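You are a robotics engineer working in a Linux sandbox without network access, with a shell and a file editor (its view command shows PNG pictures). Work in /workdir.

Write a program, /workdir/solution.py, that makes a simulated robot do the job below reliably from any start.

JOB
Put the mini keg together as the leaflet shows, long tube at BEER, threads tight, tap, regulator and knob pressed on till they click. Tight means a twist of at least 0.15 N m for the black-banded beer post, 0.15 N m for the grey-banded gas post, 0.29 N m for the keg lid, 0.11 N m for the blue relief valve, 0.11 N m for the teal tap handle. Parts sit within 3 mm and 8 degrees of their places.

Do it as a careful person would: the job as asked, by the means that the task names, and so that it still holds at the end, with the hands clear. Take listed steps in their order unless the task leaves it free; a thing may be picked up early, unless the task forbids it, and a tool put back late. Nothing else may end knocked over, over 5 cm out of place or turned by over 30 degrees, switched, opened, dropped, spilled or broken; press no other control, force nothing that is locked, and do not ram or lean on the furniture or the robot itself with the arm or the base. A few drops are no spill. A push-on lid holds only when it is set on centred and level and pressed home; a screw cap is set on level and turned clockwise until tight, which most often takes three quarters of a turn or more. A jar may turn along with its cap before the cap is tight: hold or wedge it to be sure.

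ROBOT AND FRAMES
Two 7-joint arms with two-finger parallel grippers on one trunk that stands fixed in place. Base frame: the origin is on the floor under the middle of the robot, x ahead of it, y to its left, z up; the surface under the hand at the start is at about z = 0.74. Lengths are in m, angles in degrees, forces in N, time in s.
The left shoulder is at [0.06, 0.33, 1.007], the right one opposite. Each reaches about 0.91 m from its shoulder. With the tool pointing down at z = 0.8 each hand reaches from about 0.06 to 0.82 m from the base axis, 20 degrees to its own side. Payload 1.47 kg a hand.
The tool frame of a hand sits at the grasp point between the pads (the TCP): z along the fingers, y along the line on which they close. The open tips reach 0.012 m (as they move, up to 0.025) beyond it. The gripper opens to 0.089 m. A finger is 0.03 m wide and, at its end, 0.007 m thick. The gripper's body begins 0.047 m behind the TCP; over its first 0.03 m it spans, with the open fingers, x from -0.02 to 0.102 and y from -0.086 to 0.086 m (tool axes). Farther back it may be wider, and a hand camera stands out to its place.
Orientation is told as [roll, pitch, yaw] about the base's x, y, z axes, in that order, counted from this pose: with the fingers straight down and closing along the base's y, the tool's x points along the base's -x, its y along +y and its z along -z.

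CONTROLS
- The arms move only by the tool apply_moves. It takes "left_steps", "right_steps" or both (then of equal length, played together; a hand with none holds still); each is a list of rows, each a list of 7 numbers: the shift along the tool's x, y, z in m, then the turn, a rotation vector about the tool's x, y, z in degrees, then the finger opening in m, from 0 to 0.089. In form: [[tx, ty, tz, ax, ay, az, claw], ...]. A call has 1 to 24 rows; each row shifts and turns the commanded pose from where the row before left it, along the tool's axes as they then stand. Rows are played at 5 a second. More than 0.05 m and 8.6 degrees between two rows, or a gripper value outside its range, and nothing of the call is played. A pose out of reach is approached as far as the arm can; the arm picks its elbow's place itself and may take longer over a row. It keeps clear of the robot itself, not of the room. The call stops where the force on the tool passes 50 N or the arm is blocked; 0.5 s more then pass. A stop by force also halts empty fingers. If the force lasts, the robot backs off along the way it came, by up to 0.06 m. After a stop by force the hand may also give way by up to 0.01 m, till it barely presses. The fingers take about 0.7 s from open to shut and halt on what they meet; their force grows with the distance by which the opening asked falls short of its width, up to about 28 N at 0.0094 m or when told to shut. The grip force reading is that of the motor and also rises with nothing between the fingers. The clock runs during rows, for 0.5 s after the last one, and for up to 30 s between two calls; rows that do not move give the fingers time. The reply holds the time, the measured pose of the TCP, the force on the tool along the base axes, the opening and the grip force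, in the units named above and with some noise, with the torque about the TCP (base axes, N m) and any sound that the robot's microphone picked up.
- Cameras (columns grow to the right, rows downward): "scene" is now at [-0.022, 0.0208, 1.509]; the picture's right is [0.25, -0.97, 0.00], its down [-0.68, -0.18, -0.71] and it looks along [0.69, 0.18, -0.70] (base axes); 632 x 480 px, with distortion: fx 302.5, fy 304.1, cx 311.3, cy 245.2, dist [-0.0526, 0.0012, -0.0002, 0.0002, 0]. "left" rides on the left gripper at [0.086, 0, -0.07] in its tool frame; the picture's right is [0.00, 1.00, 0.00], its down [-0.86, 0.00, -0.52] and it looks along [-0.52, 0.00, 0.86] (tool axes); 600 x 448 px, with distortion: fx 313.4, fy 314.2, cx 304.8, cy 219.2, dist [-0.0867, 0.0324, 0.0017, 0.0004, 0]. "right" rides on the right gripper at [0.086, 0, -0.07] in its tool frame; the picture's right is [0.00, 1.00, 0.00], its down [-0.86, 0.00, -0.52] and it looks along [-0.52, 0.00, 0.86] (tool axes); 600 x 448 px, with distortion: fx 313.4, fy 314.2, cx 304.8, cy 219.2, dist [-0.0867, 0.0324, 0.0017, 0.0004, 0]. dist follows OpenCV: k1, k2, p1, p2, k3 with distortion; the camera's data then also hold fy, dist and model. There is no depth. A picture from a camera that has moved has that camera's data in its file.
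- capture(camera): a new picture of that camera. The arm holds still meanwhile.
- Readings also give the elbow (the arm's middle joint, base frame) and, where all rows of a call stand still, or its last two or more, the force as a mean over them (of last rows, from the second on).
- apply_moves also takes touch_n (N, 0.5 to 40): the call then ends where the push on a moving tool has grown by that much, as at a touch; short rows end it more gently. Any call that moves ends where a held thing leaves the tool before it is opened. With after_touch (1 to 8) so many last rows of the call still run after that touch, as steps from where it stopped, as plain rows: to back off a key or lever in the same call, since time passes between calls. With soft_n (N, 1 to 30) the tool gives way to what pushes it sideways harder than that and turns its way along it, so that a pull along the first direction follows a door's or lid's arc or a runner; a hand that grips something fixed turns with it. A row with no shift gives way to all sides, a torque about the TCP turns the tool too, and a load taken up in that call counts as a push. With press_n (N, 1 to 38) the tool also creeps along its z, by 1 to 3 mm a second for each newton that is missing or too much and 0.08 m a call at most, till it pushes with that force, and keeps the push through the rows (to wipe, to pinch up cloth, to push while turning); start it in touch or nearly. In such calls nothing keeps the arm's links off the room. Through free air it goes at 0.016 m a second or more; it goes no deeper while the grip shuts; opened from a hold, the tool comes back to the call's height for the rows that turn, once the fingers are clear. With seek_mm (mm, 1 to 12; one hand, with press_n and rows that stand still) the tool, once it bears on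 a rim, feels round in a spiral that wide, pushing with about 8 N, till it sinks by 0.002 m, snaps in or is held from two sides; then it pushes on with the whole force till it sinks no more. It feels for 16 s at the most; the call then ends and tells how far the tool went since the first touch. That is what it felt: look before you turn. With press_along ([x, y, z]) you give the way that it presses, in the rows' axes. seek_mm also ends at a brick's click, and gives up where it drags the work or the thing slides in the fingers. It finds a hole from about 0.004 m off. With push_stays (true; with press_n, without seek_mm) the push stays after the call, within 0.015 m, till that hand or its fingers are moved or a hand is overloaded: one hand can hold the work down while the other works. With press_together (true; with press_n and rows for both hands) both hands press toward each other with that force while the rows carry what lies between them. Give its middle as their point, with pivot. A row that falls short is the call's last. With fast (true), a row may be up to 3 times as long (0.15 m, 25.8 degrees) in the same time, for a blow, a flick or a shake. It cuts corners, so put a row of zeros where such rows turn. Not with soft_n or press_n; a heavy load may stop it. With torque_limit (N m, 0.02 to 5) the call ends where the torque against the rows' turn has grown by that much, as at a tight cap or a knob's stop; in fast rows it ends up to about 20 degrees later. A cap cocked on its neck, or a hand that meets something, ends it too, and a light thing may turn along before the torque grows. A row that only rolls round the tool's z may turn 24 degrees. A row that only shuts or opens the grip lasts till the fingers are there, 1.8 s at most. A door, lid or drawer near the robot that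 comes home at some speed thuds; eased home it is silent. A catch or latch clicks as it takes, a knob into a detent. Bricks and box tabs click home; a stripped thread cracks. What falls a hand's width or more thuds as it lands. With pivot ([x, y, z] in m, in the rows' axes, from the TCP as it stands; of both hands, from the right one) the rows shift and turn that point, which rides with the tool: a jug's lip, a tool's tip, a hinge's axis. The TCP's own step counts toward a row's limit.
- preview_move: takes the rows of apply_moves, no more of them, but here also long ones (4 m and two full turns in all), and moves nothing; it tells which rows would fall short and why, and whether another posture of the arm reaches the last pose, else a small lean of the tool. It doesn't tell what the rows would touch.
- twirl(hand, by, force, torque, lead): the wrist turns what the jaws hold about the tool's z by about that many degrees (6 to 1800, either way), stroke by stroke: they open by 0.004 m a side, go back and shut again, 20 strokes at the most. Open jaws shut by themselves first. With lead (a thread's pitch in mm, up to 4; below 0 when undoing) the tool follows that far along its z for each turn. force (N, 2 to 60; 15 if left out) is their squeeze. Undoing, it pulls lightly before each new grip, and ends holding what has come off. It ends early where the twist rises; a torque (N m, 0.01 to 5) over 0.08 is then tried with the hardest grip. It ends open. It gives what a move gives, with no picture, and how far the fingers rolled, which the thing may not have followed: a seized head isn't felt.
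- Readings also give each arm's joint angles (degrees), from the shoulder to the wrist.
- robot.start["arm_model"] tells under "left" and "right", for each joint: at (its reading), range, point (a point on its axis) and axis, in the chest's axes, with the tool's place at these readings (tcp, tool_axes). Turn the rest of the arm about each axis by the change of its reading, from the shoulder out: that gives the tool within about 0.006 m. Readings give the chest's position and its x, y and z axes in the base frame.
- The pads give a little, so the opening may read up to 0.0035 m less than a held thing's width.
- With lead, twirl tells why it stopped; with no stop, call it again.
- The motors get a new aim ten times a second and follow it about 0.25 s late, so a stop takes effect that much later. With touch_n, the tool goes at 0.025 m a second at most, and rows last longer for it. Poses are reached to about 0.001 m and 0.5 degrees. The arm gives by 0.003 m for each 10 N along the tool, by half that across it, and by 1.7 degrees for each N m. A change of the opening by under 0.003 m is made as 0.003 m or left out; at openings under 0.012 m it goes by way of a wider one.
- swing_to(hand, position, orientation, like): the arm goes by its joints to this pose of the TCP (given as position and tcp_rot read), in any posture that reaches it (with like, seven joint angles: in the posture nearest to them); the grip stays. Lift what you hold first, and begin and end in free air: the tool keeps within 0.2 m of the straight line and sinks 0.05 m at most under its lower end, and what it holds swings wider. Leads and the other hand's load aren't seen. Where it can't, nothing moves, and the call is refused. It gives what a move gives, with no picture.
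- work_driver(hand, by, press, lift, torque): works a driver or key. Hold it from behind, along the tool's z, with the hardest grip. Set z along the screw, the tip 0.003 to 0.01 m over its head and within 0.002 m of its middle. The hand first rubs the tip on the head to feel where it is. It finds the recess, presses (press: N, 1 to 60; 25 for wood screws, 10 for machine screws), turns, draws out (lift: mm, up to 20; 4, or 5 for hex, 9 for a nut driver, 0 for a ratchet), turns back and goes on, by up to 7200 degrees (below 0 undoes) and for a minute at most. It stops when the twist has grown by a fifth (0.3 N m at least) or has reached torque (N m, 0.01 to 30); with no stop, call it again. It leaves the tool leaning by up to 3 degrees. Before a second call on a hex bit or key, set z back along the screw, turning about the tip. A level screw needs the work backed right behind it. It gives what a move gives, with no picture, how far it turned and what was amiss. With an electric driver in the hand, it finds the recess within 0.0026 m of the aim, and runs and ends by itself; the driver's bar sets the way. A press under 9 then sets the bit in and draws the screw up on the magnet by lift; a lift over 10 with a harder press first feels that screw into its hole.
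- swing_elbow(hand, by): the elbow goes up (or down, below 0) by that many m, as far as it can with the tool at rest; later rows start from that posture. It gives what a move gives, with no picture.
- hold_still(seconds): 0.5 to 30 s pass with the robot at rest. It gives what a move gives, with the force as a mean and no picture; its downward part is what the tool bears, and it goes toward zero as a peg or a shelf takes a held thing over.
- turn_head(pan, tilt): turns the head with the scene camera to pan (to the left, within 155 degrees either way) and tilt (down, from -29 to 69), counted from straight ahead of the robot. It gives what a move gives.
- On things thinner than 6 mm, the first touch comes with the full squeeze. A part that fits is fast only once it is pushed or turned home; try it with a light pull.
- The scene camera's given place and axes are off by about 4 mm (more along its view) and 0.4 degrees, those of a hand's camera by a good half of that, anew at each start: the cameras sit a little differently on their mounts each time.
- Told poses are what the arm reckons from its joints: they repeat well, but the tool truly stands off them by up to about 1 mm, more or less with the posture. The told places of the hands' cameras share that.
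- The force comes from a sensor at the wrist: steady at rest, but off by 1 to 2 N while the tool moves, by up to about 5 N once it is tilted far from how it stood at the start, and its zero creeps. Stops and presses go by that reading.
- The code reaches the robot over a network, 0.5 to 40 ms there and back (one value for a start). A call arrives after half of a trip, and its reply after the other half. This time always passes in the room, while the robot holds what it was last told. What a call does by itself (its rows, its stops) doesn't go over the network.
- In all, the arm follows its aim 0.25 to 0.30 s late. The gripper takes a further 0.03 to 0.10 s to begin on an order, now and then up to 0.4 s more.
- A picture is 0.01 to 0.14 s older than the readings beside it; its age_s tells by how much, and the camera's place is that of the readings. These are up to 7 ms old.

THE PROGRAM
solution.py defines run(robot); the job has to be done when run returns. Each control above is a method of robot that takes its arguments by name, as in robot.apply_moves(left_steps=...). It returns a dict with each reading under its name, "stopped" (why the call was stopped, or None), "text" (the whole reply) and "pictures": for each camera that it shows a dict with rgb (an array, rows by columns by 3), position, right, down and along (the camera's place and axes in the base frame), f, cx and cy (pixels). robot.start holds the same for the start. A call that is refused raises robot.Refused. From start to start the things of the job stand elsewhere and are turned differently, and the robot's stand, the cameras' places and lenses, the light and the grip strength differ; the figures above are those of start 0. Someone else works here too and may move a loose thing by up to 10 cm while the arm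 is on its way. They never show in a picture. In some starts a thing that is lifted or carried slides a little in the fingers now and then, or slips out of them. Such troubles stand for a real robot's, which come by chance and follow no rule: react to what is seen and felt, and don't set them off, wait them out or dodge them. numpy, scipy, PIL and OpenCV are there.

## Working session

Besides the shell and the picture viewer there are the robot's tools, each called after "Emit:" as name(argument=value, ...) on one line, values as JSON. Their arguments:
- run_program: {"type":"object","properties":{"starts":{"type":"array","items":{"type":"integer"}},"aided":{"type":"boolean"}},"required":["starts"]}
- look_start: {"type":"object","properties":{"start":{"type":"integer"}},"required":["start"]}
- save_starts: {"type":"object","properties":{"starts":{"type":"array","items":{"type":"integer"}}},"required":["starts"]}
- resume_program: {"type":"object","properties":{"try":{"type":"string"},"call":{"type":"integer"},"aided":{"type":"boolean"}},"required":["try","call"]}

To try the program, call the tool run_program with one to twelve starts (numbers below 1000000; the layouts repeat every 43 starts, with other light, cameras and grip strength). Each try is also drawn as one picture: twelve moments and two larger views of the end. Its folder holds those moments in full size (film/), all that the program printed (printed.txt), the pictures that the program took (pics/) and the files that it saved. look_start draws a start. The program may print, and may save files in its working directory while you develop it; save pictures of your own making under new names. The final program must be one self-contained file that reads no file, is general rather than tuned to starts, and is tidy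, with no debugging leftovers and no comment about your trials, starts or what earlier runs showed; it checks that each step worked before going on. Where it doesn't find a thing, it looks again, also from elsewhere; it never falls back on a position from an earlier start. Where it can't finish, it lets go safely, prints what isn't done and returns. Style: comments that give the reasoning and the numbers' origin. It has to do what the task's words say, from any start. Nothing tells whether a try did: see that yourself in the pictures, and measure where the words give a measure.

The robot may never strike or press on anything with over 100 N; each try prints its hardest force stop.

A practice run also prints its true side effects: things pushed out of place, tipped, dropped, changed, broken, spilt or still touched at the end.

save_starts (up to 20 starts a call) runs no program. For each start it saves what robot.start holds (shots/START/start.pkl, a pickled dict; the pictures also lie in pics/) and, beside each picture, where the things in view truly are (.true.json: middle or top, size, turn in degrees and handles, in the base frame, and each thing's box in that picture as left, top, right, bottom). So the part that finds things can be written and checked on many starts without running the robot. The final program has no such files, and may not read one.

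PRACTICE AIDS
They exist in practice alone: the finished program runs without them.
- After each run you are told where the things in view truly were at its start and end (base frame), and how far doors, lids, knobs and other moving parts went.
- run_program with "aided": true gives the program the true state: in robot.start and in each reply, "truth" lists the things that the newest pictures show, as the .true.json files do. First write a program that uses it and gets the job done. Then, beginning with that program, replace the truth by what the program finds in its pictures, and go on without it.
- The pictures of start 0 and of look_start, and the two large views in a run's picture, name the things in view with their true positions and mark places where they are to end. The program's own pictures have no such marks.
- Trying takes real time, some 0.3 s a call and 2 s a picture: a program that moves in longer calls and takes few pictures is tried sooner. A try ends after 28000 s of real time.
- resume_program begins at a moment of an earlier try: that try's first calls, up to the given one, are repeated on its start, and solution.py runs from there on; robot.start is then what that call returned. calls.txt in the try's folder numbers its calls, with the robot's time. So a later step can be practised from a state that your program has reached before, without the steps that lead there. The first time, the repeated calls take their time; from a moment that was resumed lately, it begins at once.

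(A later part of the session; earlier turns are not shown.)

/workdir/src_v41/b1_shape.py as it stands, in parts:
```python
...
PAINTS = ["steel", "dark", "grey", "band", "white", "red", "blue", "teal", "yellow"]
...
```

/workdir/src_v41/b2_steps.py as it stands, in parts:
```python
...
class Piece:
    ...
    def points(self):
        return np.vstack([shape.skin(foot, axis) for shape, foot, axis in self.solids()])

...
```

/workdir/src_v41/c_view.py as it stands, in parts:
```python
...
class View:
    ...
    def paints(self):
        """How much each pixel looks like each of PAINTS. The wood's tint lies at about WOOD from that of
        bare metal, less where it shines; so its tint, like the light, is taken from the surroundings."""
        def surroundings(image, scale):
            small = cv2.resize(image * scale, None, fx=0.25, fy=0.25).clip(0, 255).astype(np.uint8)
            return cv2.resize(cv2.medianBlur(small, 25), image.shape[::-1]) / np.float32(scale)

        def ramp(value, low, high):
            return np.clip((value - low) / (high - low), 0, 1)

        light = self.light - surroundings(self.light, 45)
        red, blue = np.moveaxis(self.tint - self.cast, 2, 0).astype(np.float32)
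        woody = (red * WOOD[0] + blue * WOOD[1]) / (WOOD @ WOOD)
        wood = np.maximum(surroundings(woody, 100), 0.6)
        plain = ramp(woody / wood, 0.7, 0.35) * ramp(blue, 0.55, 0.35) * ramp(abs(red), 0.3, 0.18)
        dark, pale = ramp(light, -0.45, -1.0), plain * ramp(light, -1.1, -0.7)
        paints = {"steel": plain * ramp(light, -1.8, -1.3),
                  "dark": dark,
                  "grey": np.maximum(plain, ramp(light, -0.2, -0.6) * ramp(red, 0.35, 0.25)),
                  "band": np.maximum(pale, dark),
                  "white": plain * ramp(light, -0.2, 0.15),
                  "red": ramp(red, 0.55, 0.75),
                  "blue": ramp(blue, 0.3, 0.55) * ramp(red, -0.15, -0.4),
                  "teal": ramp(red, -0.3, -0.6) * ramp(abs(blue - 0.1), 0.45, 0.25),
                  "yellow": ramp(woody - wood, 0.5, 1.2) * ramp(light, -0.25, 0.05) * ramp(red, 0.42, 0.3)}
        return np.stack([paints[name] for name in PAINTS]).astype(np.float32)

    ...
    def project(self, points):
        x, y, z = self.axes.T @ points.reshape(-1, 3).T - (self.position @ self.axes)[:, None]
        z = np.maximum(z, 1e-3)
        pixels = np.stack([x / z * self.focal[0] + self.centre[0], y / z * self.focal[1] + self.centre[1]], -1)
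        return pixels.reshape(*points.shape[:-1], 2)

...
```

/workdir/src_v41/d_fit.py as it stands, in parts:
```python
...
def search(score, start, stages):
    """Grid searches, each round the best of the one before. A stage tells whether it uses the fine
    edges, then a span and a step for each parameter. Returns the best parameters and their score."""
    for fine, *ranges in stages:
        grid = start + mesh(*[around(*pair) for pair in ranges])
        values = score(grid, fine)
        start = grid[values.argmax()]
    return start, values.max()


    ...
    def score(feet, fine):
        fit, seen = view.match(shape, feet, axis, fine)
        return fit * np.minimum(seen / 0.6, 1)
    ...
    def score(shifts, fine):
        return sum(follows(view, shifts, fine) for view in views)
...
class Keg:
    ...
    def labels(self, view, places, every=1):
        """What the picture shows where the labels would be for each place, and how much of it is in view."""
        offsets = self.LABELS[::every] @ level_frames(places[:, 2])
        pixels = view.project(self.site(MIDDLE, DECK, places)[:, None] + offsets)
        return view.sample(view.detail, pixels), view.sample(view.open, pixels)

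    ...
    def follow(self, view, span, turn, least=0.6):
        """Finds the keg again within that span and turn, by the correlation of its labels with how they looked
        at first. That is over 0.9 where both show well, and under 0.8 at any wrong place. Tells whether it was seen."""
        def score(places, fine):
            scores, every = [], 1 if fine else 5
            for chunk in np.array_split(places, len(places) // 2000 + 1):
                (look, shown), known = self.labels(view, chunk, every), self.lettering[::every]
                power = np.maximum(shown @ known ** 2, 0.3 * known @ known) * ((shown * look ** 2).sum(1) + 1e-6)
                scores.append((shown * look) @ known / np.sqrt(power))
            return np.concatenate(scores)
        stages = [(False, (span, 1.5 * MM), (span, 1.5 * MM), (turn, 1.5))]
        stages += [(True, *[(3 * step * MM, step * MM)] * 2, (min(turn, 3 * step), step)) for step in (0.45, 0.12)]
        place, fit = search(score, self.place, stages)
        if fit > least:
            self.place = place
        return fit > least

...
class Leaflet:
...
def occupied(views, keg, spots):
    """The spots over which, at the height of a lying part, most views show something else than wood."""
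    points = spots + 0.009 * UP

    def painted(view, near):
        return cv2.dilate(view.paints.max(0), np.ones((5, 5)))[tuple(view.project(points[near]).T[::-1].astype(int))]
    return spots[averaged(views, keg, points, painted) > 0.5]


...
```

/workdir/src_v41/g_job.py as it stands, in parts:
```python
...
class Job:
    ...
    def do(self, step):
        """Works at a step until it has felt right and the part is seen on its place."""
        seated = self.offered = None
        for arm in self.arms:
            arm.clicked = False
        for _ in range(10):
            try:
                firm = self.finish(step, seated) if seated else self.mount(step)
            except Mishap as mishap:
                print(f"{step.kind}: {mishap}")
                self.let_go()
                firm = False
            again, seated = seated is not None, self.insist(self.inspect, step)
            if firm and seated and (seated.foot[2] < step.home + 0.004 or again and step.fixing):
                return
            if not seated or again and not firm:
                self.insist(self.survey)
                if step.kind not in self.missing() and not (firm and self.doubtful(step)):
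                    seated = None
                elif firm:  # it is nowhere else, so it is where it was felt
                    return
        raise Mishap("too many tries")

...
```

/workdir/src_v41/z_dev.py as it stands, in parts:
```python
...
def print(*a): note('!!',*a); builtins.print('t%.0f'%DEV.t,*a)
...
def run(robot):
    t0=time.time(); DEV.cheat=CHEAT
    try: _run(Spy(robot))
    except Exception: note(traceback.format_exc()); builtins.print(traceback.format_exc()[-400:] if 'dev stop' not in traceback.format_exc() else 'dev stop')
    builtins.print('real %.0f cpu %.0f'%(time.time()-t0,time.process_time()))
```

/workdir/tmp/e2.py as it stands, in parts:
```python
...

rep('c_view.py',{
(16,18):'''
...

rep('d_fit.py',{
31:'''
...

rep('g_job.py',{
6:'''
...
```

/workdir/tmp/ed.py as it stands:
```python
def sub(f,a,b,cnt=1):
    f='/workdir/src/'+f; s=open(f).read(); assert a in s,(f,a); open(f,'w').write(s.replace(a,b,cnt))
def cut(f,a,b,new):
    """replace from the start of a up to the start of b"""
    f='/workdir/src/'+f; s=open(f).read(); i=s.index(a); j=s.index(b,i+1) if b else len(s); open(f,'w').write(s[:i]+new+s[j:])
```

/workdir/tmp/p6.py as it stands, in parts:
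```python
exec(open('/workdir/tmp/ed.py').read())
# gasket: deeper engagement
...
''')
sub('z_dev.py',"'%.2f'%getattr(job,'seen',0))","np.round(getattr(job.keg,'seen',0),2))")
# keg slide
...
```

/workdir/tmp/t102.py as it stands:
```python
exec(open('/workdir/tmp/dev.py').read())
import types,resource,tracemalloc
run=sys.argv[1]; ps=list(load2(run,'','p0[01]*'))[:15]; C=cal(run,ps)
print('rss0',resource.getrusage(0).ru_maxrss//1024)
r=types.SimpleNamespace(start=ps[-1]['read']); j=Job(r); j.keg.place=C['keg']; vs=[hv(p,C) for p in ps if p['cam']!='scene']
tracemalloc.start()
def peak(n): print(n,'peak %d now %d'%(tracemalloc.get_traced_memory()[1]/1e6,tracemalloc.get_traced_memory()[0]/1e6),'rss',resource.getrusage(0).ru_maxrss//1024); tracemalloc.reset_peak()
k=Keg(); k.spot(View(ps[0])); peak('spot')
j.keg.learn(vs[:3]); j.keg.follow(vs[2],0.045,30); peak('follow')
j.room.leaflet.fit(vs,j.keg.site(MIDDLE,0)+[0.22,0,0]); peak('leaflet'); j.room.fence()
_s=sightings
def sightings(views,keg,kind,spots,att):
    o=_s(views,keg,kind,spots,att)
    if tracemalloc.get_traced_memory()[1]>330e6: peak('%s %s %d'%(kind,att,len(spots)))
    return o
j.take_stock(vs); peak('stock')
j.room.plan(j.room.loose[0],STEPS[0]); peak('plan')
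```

```bash
cd /workdir && cat > tmp/e1.py <<'EOF'
exec(open('/workdir/tmp/ed.py').read())
sub('g_job.py','''            if not seated or again and not firm:
''','''            # Steel on steel can be mistaken for a part; the red gasket cannot.
            if not seated or again and not firm and step.kind != "gasket":
''')
sub('c_view.py','for name in PAINTS]).astype(np.float32)','for name in PAINTS]).astype(np.float16)')
cut('d_fit.py','''    def painted(view, near):''','''    return spots[averaged''','''    def painted(view, near):
        paint = cv2.dilate(view.paints.max(0).astype(np.float32), np.ones((5, 5)))
        return paint[tuple(view.project(points[near]).T[::-1].astype(int))]
''')
sub('d_fit.py','''        values = score(grid, fine)
''','''        values = np.concatenate([score(chunk, fine) for chunk in np.array_split(grid, len(grid) // 2000 + 1)])
''')
cut('d_fit.py','''            scores, every = [], 1 if fine else 5''','''        stages = [(False, (span, 1.5''','''            every = 1 if fine else 5
            (look, shown), known = self.labels(view, places, every), self.lettering[::every]
            power = np.maximum(shown @ known ** 2, 0.3 * known @ known) * ((shown * look ** 2).sum(1) + 1e-6)
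            return (shown * look) @ known / np.sqrt(power)
''')
sub('z_dev.py',"builtins.print('real %.0f cpu %.0f'%(time.time()-t0,time.process_time()))","builtins.print('real %.0f cpu %.0f mem %d'%(time.time()-t0,time.process_time(),__import__('resource').getrusage(0).ru_maxrss//1024))")
EOF
python3 tmp/e1.py; sed -n 95,120p src/c_view.py; python3 tmp/t102.py 044_start107; time python3 tmp/t42.py 044_start10[78] | tail -5 | cut -c1-300; grep -h -B3 "BAD CONFIRM handle" runs/044_start109/log.txt | cut -c1-200;  grep -h -A3 "confirm err.*" runs/044_start109/log.txt | tail -12 | cut -c1-160
```

```text
    def project(self, points):
        x, y, z = self.axes.T @ points.reshape(-1, 3).T - (self.position @ self.axes)[:, None]
        z = np.maximum(z, 1e-3)
        pixels = np.stack([x / z * self.focal[0] + self.centre[0], y / z * self.focal[1] + self.centre[1]], -1)
        return pixels.reshape(*points.shape[:-1], 2)

    @staticmethod
    def sample(image, pixels):
        return cv2.remap(image, pixels.astype(np.float32), None, cv2.INTER_LINEAR)

    def frames(self, shape, feet, axes, fine):
        """Groups poses by the angle under which they are seen; yields their indices, frames and template."""
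        sight = self.position - feet - axes * shape.height / 2
        distance = np.linalg.norm(sight, axis=1)
        along = (sight * axes).sum(1)
        toward = unit(sight - axes * along[:, None] + 1e-9)
        frames = np.stack([toward, np.cross(axes, toward), axes], 1)
        angle = np.degrees(np.arccos(np.clip(along / distance, -1, 1)))
        # A fine search is local, so one template serves it and the score has no jumps.
        angle = np.full(len(feet), np.round(np.median(angle) / 2) * 2) if fine else np.round(angle / 8) * 8
        reach = round(float(np.median(distance)), 2) if fine else 0.3
        for value in np.unique(angle):
            group = np.flatnonzero(angle == value)
            for chunk in np.array_split(group, len(group) // 4000 + 1):
                yield chunk, frames[chunk], shape.template(value, reach, fine)

rss0 104
spot peak 31 now 0 rss 315
follow peak 69 now 3 rss 356
leaflet peak 31 now 3 rss 356
stock peak 149 now 72 rss 436
plan peak 76 now 72 rss 436
#446 t801.0 l fly n11 fast=1.0 0.5417 -0.0784 1.0744 h119.4 t0.0 F0.0,-0.2,0.0  g40.1/0 q3=-8 q7=158 
#447   pic 080 approach handle
      confirm err [ 2.  -2.5 -2.3] nose None moved 7.0
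!! BAD CONFIRM handle
#448 t803.0 l fly n7 fast=1.0 0.5454 -0.0732 1.0746 h119.4 t-0.0 F0.0,-0.1,0.0  g40.1/0 q3=-9 q7=157 
#449   pic 081 approach handle
      confirm err [ 1.3 -3.2 -2.3] nose None moved 3.0
!! BAD CONFIRM handle
!! BAD CONFIRM handle
#448 t803.0 l fly n7 fast=1.0 0.5454 -0.0732 1.0746 h119.4 t-0.0 F0.0,-0.1,0.0  g40.1/0 q3=-9 q7=157 
#449   pic 081 approach handle
      confirm err [ 1.3 -3.2 -2.3] nose None moved 3.0
!! BAD CONFIRM handle
#450 t805.9 l descend n11 touch_=5.0 0.5494 -0.0781 1.0303 h119.4 t-0.0 F0.2,-0.2,0.2  g40.1/0 q3=-9 q7=157 
#451 t806.9 l grasp n1  0.5494 -0.0781 1.0305 h119.9 t0.0 F0.2,-0.1,0.0  g25.3/11 q3=-9 q7=157 
--
      confirm err [-0.9  0.5  0. ] nose None moved 2.0
#502 t894.3 r descend n10 touch_=5.0 0.4611 -0.2059 0.7680 h30.1 t0.0 F0.2,-0.9,-0.3  g41.6/0 q3=14 q7=-8 
#503 t895.5 r grasp n1  0.4611 -0.2060 0.7679 h30.1 t0.0 F0.3,-0.9,-0.2  g27.6/28 q3=14 q7=-8 
#504 t896.5 r rise n2  0.4612 -0.2054 0.8024 h30.1 t0.0 F0.4,-1.0,-0.2  g27.6/28 q3=16 q7=-10 multiprocessing.pool.RemoteTraceback: 
"""
Traceback (most recent call last):
  File "/workdir/tmp/t42.py", line 28, in one
    j=job_for(run,ps,C,S); vs=[hv(p,C) for p in S]; t0=time.time(); j.take_stock(vs); dt=time.time()-t0
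  File "/workdir/tmp/t42.py", line 23, in job_for
    j.room.leaflet.place=ps[15]['leaflet'] if 'leaflet' in ps[15] else np.array([2.,0,0]); j.steps=STEPS[len(STEPS)-last['todo']:] if run<'025' or run>='027' else list(STEPS); j.room.fence(); j.room.stand=ps[15].get('stand',[]) if not os.environ.get('NOSTAND') else []
                                                           ~~^^^^
IndexError: list index out of range
"""

The above exception was the direct cause of the following exception:

Traceback (most recent call last):
  File "/workdir/tmp/t42.py", line 50, in <module>
    for o,r in P.imap(one,rs): print(o,flush=True); rows+=r
               ~~~~~~^^^^^^^^
IndexError: list index out of range

real	0m0.448s
user	0m0.561s
sys	0m0.071s
```

```bash
cd /workdir && wc -l src/*.py && awk 'length>120{print FILENAME": "FNR}' src/*.py; cat tmp/build.sh; diff -r src src_v41; ps aux --sort=-rss | head -5; free -m
```

```text
    68 src/a_head.py
   142 src/b1_shape.py
   137 src/b2_steps.py
   165 src/b3_hand.py
   149 src/c_view.py
   414 src/d_fit.py
   235 src/e_arm.py
   302 src/f_plan.py
   619 src/g_job.py
   162 src/z_dev.py
  2393 total
src/z_dev.py: 6
src/z_dev.py: 7
src/z_dev.py: 24
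src/z_dev.py: 25
src/z_dev.py: 26
src/z_dev.py: 31
src/z_dev.py: 33
src/z_dev.py: 34
src/z_dev.py: 35
src/z_dev.py: 36
src/z_dev.py: 40
src/z_dev.py: 62
src/z_dev.py: 64
src/z_dev.py: 66
src/z_dev.py: 69
src/z_dev.py: 70
src/z_dev.py: 82
src/z_dev.py: 90
src/z_dev.py: 113
src/z_dev.py: 114
src/z_dev.py: 121
src/z_dev.py: 123
src/z_dev.py: 130
src/z_dev.py: 131
src/z_dev.py: 135
src/z_dev.py: 143
src/z_dev.py: 144
src/z_dev.py: 161
src/z_dev.py: 162
#!/bin/sh
# usage: build.sh final | dev [True|False]
cd /workdir
if [ "$1" = final ]; then cat src/[a-y]*.py > solution.py; else (cat src/[a-z]*.py; echo "CHEAT=${2:-False}"; [ -n "$3" ] && cat $3) > solution.py; fi
python3 -c "import ast;ast.parse(open('solution.py').read())" && wc -l solution.py
diff -r src/c_view.py src_v41/c_view.py
81c81
<         return np.stack([paints[name] for name in PAINTS]).astype(np.float16)
---
>         return np.stack([paints[name] for name in PAINTS]).astype(np.float32)
diff -r src/d_fit.py src_v41/d_fit.py
10c10
<         values = np.concatenate([score(chunk, fine) for chunk in np.array_split(grid, len(grid) // 2000 + 1)])
---
>         values = score(grid, fine)
133,136c133,138
<             every = 1 if fine else 5
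<             (look, shown), known = self.labels(view, places, every), self.lettering[::every]
<             power = np.maximum(shown @ known ** 2, 0.3 * known @ known) * ((shown * look ** 2).sum(1) + 1e-6)
<             return (shown * look) @ known / np.sqrt(power)
---
>             scores, every = [], 1 if fine else 5
>             for chunk in np.array_split(places, len(places) // 2000 + 1):
>                 (look, shown), known = self.labels(view, chunk, every), self.lettering[::every]
>                 power = np.maximum(shown @ known ** 2, 0.3 * known @ known) * ((shown * look ** 2).sum(1) + 1e-6)
>                 scores.append((shown * look) @ known / np.sqrt(power))
>             return np.concatenate(scores)
248,249c250
<         paint = cv2.dilate(view.paints.max(0).astype(np.float32), np.ones((5, 5)))
<         return paint[tuple(view.project(points[near]).T[::-1].astype(int))]
---
>         return cv2.dilate(view.paints.max(0), np.ones((5, 5)))[tuple(view.project(points[near]).T[::-1].astype(int))]
diff -r src/g_job.py src_v41/g_job.py
64,65c64
<             # Steel on steel can be mistaken for a part; the red gasket cannot.
<             if not seated or again and not firm and step.kind != "gasket":
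---
>             if not seated or again and not firm:
diff -r src/z_dev.py src_v41/z_dev.py
162c162
<     builtins.print('real %.0f cpu %.0f mem %d'%(time.time()-t0,time.process_time(),__import__('resource').getrusage(0).ru_maxrss//1024))
---
>     builtins.print('real %.0f cpu %.0f'%(time.time()-t0,time.process_time()))
USER       PID %CPU %MEM    VSZ   RSS TTY      STAT START   TIME COMMAND
root         1  0.4  0.3  69280 15972 ?        S<Ll 03:47   5:29 /process_api --firecracker-init --addr 0.0.0.0:2024 --max-ws-buffer-size 32768 --block-local-connections --log-vsock-port 5002 --control-vsock-port 5001 --listen-vsock-port 2024 --tcp-readiness-only --auth-required
agent    25403  0.0  0.1   7112  4212 ?        R    22:28   0:00 ps aux --sort=-rss
agent      445  0.0  0.0   6088  3556 ?        Ss   03:47   0:01 bash /dev/fd/3
               total        used        free      shared  buff/cache   available
Mem:            3984         397        3060          13         783        3587
Swap:              0           0           0
```

```bash
cd /workdir && cat src/a_head.py src/b1_shape.py src/b2_steps.py
```

```text
"""Assembles the mini keg in the leaflet's order with two arms and their hand cameras.

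Every part is a turned solid. It is found by matching its outline and paint in pictures, taken with a
grip that is planned round the other things, looked at again over its place, set down by touch, and
then screwed tight or pressed home. Lengths are in m, angles in degrees. The sizes of the keg and its
parts were measured on the kit; those of the robot come from its description.
"""
from collections import namedtuple
from contextlib import suppress
from functools import cached_property, lru_cache

import cv2
import numpy as np
from scipy.optimize import least_squares, linear_sum_assignment
from scipy.spatial.transform import Rotation

MM = 0.001
UP = np.array([0.0, 0.0, 1.0])
TABLE = 0.74


class Mishap(Exception):
    """A step did not go as planned; it is tried again after a new look."""


def wrap(angle):
    return (angle + 180.0) % 360.0 - 180.0


def unit(v):
    return v / np.maximum(np.linalg.norm(v, axis=-1, keepdims=True), 1e-12)


def level(azimuth):
    """Horizontal unit vector(s) at an azimuth."""
    a = np.radians(azimuth)
    return np.stack([np.cos(a), np.sin(a), 0 * a], -1)


def level_frames(azimuths):
    """For each azimuth, the rows ahead, left and up."""
    return np.stack([level(azimuths), level(azimuths + 90), level(azimuths) * 0 + UP], 1)


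def bearing(v):
    return np.degrees(np.arctan2(v[..., 1], v[..., 0]))


def at_height(point, z):
    return np.array([point[0], point[1], z])


def apart(a, b):
    """Horizontal distance."""
    return np.linalg.norm(a[..., :2] - b[..., :2], axis=-1)


def mesh(*lines):
    return np.stack(np.meshgrid(*lines, indexing="ij"), -1).reshape(-1, len(lines))


def around(span, step):
    return np.arange(-round(span / step), round(span / step) + 1) * step


def square_grid(span, step):
    """Horizontal offsets."""
    return mesh(around(span, step), around(span, step), [0.0])


# ---------------------------------------------------------------------------------------------- shapes

PAINTS = ["steel", "dark", "grey", "band", "white", "red", "blue", "teal", "yellow"]


class Shape:
    """A turned solid. Bands are (top, radius below, radius above, paint) in mm from the foot up;
    bores are the radii of the openings in its foot and its top."""

    def __init__(self, bands, bores=(0, 0), ring=False):
        lows = [0] + [band[0] for band in bands[:-1]]
        self.bands = [(z * MM, top * MM, r0 * MM, r1 * MM, paint) for z, (top, r0, r1, paint) in zip(lows, bands)]
        self.bores = [r * MM for r in bores]
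        self.ring = ring
        self.height = self.bands[-1][1]
        self.radius = max(max(band[2:4]) for band in self.bands)
        self.templates = {}

    def radius_at(self, z):
        heights = [h for band in self.bands for h in (band[0], band[1] - 1e-6)]
        return np.interp(z, heights, [r for band in self.bands for r in band[2:4]], left=0, right=0)

    def foot_height(self, lean):
        """How high its foot is over the surface that it rests on, leaning that far from upright."""
        sine, cosine = abs(np.sin(np.radians(lean))), np.cos(np.radians(lean))
        return max(max(r0 * sine - z0 * cosine, r1 * sine - z1 * cosine) for z0, z1, r0, r1, _ in self.bands)

    def skin(self, foot, axis):
        """Rings of points over the surface."""
        first = unit(np.cross(axis, level(90.0) if abs(axis[2]) > 0.5 else UP))
        ring = level(np.arange(0, 360, 30.0)) @ [first, np.cross(axis, first), axis]
        return foot + np.vstack([ring * max(r0, r1) + axis * z for z0, z1, r0, r1, _ in self.bands
                                 for z in np.linspace(z0, z1, 2 + int((z1 - z0) / 0.03))])

    def in_sight(self, points, eye):
        """Marches from each point toward the eye and tells whether the solid is out of the way."""
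        rays = points[:, None] + unit(eye - points)[:, None] * np.geomspace(0.7 * MM, 0.15, 24)[:, None]
        return (np.hypot(rays[..., 0], rays[..., 1]) > self.radius_at(rays[..., 2]) - 0.1 * MM).all(1)

    def outline(self, eye, spacing):
        """Points and tangents on the contours and rims seen from an eye in the shape's xz plane."""
        points, tangents = [], []

        def facing(z, r, slope, cosine):
            return eye[0] * cosine - r - slope * (eye[2] - z) > 0

        def rim(z, r, slopes=None):
            count = max(8, int(2 * np.pi * r / spacing))
            out = level((np.arange(count) + 0.5) * 360 / count)
            if slopes:  # a smooth joint shows only where the surface turns away there
                out = out[facing(z, r, slopes[0], out[:, 0]) != facing(z, r, slopes[1], out[:, 0])]
            points.append(out * r + UP * z)
            tangents.append(np.cross(UP, out) * 2 * np.pi * r / count)

        below = None
        for z0, z1, r0, r1, paint in self.bands:
            slope, count = (r1 - r0) / (z1 - z0), min(14, max(1, round((z1 - z0) / spacing)))
            z = z0 + (np.arange(count) + 0.5) * (z1 - z0) / count
            cosine = (r0 + slope * (eye[2] - z0)) / max(eye[0], 1e-6)
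            for side in (-1, 1) if abs(cosine) < 1 else ():
                out = level(side * np.degrees(np.arccos(cosine)))
                points.append(np.outer(r0 + slope * (z - z0), out) + np.outer(z, UP))
                tangents.append(np.tile((out * slope + UP) * (z1 - z0) / count, (count, 1)))
            step = below is not None and abs(below[0] - r0) > 0.4 * MM
            rim(z0, r0, (below[1], slope) if below and not step and below[2] == paint else None)
            if step:
                rim(z0, below[0])
            below = (r1, slope, paint)
        rim(self.height, below[0])
        for z, r in zip((0, self.height), self.bores):
            if r:
                rim(z, r)
        points, tangents = np.vstack(points), np.vstack(tangents)
        seen = self.in_sight(points, eye)
        return points[seen], tangents[seen]

    def patches(self, eye, count):
        """Points spread evenly over what the eye sees of the surface, with normals and paints."""
        rings = []  # height, radius, normal's radial and axial part, area, paint
        inner = self.bores[0]
        rings += [] if self.ring or not inner else [(0, inner / 2, 0, -1, inner ** 2, "dark")]
        below = "dark"
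        for z0, z1, r0, r1, paint in self.bands + [(self.height, self.height, self.bores[1], 0, None)]:
            for share in (0.3, 0.7):
                r = inner + share * (r0 - inner)
                rings.append((z0, r, 0, np.sign(inner - r0), r * abs(r0 - inner), paint if r0 > inner else below))
                if paint:
                    r = r0 + share * (r1 - r0)
                    rings.append((z0 + share * (z1 - z0), r, 1, (r0 - r1) / (z1 - z0), r * (z1 - z0), paint))
            inner, below = r1, paint
        if self.bores[1] and not self.ring:
            rings.append((self.height, self.bores[1] / 2, 0, 1, self.bores[1] ** 2, "dark"))
        out = level(np.arange(7.5, 360, 15.0))
        points = np.vstack([out * r + UP * z for z, r, *_ in rings])
        normals = np.vstack([(out * radial + UP * axial) * area for _, _, radial, axial, area, _ in rings])
        paints = np.repeat([PAINTS.index(ring[5] or "dark") for ring in rings], len(out))
        shown = np.maximum((normals * unit(eye - points)).sum(1), 0) * self.in_sight(points, eye)
        picks = np.searchsorted(np.cumsum(shown), (np.arange(count) + 0.5) / count * shown.sum())
        return points[picks], unit(normals[picks]), paints[picks]

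    def template(self, angle, distance, fine):
        """Outline and patches for an eye at this angle (degrees) off the axis and this distance from the middle."""
        key = (angle, distance, fine)
        if key not in self.templates:
            eye = UP * self.height / 2 + distance * np.array([np.sin(np.radians(angle)), 0, np.cos(np.radians(angle))])
            spacing = max(self.radius / 3, 3 * MM) / (2.5 if fine else 1)
            self.templates[key] = self.outline(eye, spacing) + self.patches(eye, 48 if fine else 20)
        return self.templates[key]


def tube_shape(length):
    return Shape([(length - 5, 3.8, 3.8, "steel"), (length, 7, 7, "steel")], (2.6, 2.6))


POST = Shape([(18, 12.9, 12.9, "steel"), (25, 10.8, 10.8, "band"), (37, 9.7, 9.7, "steel"), (40, 9.7, 8, "steel")],
             (7, 3))
SHAPES = {
    "long tube": tube_shape(145),
    "short tube": tube_shape(39),
    "poppet": Shape([(8, 2.3, 2.3, "white"), (17, 6.4, 6.4, "steel"), (19, 6.2, 6.2, "white"), (25, 6.2, 3, "white")]),
    "gas post": POST,
    "beer post": POST,
    "gasket": Shape([(6, 29, 29, "red")], (24, 24), ring=True),
    "lid": Shape([(18, 29, 29, "steel")], (23, 4.2)),
    "valve": Shape([(6, 3.5, 3.5, "yellow"), (18, 10.5, 10.5, "blue"), (21, 10.5, 8, "blue")]),
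    "tap": Shape([(14, 15.8, 15.8, "dark"), (31, 13.5, 13.5, "dark"), (50.8, 10.5, 10.5, "steel"),
                  (52.5, 10.5, 8.7, "steel"), (64, 3.7, 3.7, "steel")], (10, 0)),
    "regulator": Shape([(14, 15.9, 15.9, "grey"), (31.4, 13.4, 13.4, "grey"), (50, 13.7, 13.7, "steel"),
                        (52.3, 13.7, 12.3, "steel"), (63.5, 4, 4, "yellow")], (10, 0)),
    "handle": Shape([(10, 10.5, 10.5, "teal"), (45, 10.5, 13, "teal"), (51.5, 13, 12.3, "teal"),
                     (55, 12.3, 7.5, "teal")], (4.5, 0)),
    "knob": Shape([(10, 14, 14, "yellow"), (15, 14, 12.5, "yellow")], (3.7, 0)),
}
PORT = Shape([(12, 8, 8, "steel")], (0, 4.3))
NECK = Shape([(16, 23, 23, "steel")], (0, 19.7))
BARREL = Shape([(168, 102, 102, "steel")], (0, 97))
FLANGE = Shape([(12, 8, 8, "steel"), (17, 7, 7, "steel")], (0, 2.6))  # a port with its tube in
# What sticks out sideways: its shape, how far from the axis it begins and at what height.
NOSES = {"tap": (Shape([(36, 4.2, 4.2, "steel")]), 11 * MM, 42 * MM),
         "regulator": (Shape([(11, 11, 11, "steel")]), 14 * MM, 41 * MM)}


# ---------------------------------------------------------------------------------------------- the job

DECK = 0.9  # the keg's top plate
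STAND = 0.768  # top of the block that holds the long tube and the poppets
# Places across the keg, to the left of its neck as seen from the front, where the labels are.
BEER, MIDDLE, GAS = -0.068, 0.0, 0.068

# Heights of a part's foot: where it meets what takes it, where it comes to rest when set on, and where it ends.
# A thread has its pitch and the twist that the job asks for.
Step = namedtuple("Step", "kind site entry rest home fixing pitch twist", defaults=(None, 0, 0))
STEPS = [
    Step("long tube", BEER, 0.912, 0.772, 0.772),
    Step("short tube", GAS, 0.912, 0.878, 0.878),
    Step("poppet", BEER, 0.917, 0.909, 0.909),
    Step("poppet", GAS, 0.917, 0.909, 0.909),
    Step("gas post", GAS, 0.934, 0.9045, 0.900, "screw", 1.5 * MM, 0.15),
    Step("beer post", BEER, 0.934, 0.9045, 0.900, "screw", 1.5 * MM, 0.15),
    Step("gasket", MIDDLE, 0.916, 0.915, 0.900),
    Step("lid", MIDDLE, 0.916, 0.913, 0.906, "screw", 3 * MM, 0.29),
    Step("valve", MIDDLE, 0.924, 0.922, 0.918, "screw", 1.1 * MM, 0.11),
    Step("tap", BEER, 0.940, 0.928, 0.927, "snap"),
    Step("regulator", GAS, 0.940, 0.928, 0.927, "snap"),
    Step("handle", BEER, 0.991, 0.9855, 0.979, "screw", 3 * MM, 0.11),
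    Step("knob", GAS, 0.991, 0.980, 0.979, "snap"),
]

# How each part is taken, in mm: its width between the pads, and how high over its foot the fingers'
# lowest corner stays. That is as low as the place on the keg allows: the posts' fingers pass over the
# keg's rim, and the tubes hang by their flanges. The gasket is taken by its wall, so it stays round.
GRIPS = {"long tube": (14, 137), "short tube": (14, 31), "poppet": (12, 10), "gas post": (25, 10.5),
         "beer post": (25, 10.5), "gasket": (9.5, 2.7), "lid": (58, 2.5), "valve": (21, 7.5), "tap": (27, 18),
         "regulator": (28, 18), "handle": (26, 26), "knob": (28, 3)}
PINS = {"tap": (8, 53.5), "regulator": (7, 53.5)}
# The same for a part that lies. The fingers have to clear the table as it lies and as it stands; the regulator
# is taken across its gauge.
LYING = {"long tube": (14, 121), "short tube": (14, 15), "poppet": (12.5, -2), "gas post": (25, 1.5),
         "beer post": (25, 1.5), "lid": (58, 1.5), "valve": (21, 0), "tap": (31.6, 1), "regulator": (38.7, 15),
         "handle": (25, 12), "knob": (28, -3)}
# An attitude is how far a part leans from upright, and how far its spout or gauge is then rolled up from its left.
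# Those in which a fallen part comes to rest follow from its outline; the long tube can also lean on its stand,
# and the gasket on the keg's neck.
STANDING, HEADLONG = (0, 0), (180, 0)
STRAIGHT = np.cos(np.radians(16))  # a part that leans more counts as lying
FALLEN = {"long tube": [(89, 0), (103, 0), (77, 0)], "short tube": [(85, 0), HEADLONG], "poppet": [(90, 0), HEADLONG],
          "gas post": [(92, 0)], "beer post": [(92, 0)], "gasket": [(21, 0)], "lid": [(90, 0)],
          "valve": [(92, 0), (38, 0), (130, 0)], "tap": [(98, -8), (98, -172), (98, 90)],
          "regulator": [(93.5, -8), (93.5, -172), (73.5, -90)], "handle": [(87, 0)], "knob": [(90, 0), (115, 0)]}
STUBBY = ("lid", "valve", "knob")  # these look much the same on their heads
TOPPLERS = ("long tube", "short tube", "poppet")  # too slender to be stood up on the table
IN_STAND = {"long tube": 0.748, "poppet": 0.760}  # height of the foot
WALL = 24.2 * MM  # from the gasket's middle to the middle between two flat pads on its wall


def resting(kind, places, attitude):
    """Feet, axes and noses of a part at rest. A place is the point of the surface under its middle,
    and the heading it leans toward."""
    shape, (lean, roll) = SHAPES[kind], np.radians(attitude)
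    ahead, left = level(places[..., 3]), level(places[..., 3] + 90)
    feet = places[..., :3] - ahead * np.sin(lean) * shape.height / 2 + UP * shape.foot_height(attitude[0])
    axes = ahead * np.sin(lean) + UP * np.cos(lean)
    return feet, axes, left * np.cos(roll) + np.cross(axes, left) * np.sin(roll) if kind in NOSES else None


class Piece:
    """A part and how it stands: its foot, its axis toward the top, and which way its spout or gauge points."""

    def __init__(self, kind, foot, axis=UP, nose=None):
        self.kind, self.shape = kind, SHAPES[kind]
        self.foot, self.axis, self.nose = foot, axis, nose
        self.score = 1.0  # how well it was seen
        self.pallor = 0.0  # of a post's band

    @classmethod
    def at(cls, kind, place, attitude):
        return cls(kind, *resting(kind, place, attitude))

    @property
    def faint(self):
        """Whether bare wood or a neighbouring kit could have looked as much like it."""
        return self.score < 0.25

    @property
    def middle(self):
        return self.foot + self.axis * self.shape.height / 2

    @property
    def upright(self):
        return self.axis[2] > STRAIGHT

    @property
    def lying(self):
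        return abs(self.axis[2]) <= STRAIGHT

    @property
    def heading(self):
        return bearing(self.axis) if self.nose is None or self.lying else bearing(self.nose) - 90

    @property
    def lean(self):
        return np.degrees(np.arctan2(self.axis @ level(self.heading), self.axis[2]))

    @property
    def attitude(self):
        left = level(self.heading + 90)
        nose = left if self.nose is None else self.nose
        return self.lean, np.degrees(np.arctan2(nose @ np.cross(self.axis, left), nose @ left))

    @property
    def laid(self):
        """The attitude in which it can be laid on the table."""
        return self.attitude if abs(self.lean - 90) < 20 else FALLEN[self.kind][0]

    @property
    def place(self):
        return np.array([*self.middle[:2], self.foot[2] - self.shape.foot_height(self.lean), self.heading])

    def moved(self, turn, shift):
        nose = None if self.nose is None else turn @ self.nose
        return Piece(self.kind, turn @ self.foot + shift, turn @ self.axis, nose)

    def solids(self):
        """The turned solids that it is made of, each as shape, foot and axis."""
        yield self.shape, self.foot, self.axis
        if self.nose is not None:
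            shape, out, height = NOSES[self.kind]
            yield shape, self.foot + self.axis * height + self.nose * out, self.nose

    def points(self):
        return np.vstack([shape.skin(foot, axis) for shape, foot, axis in self.solids()])

    def columns(self):
        """What it takes up, as columns from the table: the ends of a line, a radius round it, a top."""
        for shape, foot, axis in self.solids():
            top = foot + axis * shape.height
            yield [*foot[:2], *top[:2], shape.radius, max(foot[2], top[2]) + shape.radius * np.hypot(*axis[:2])]
```

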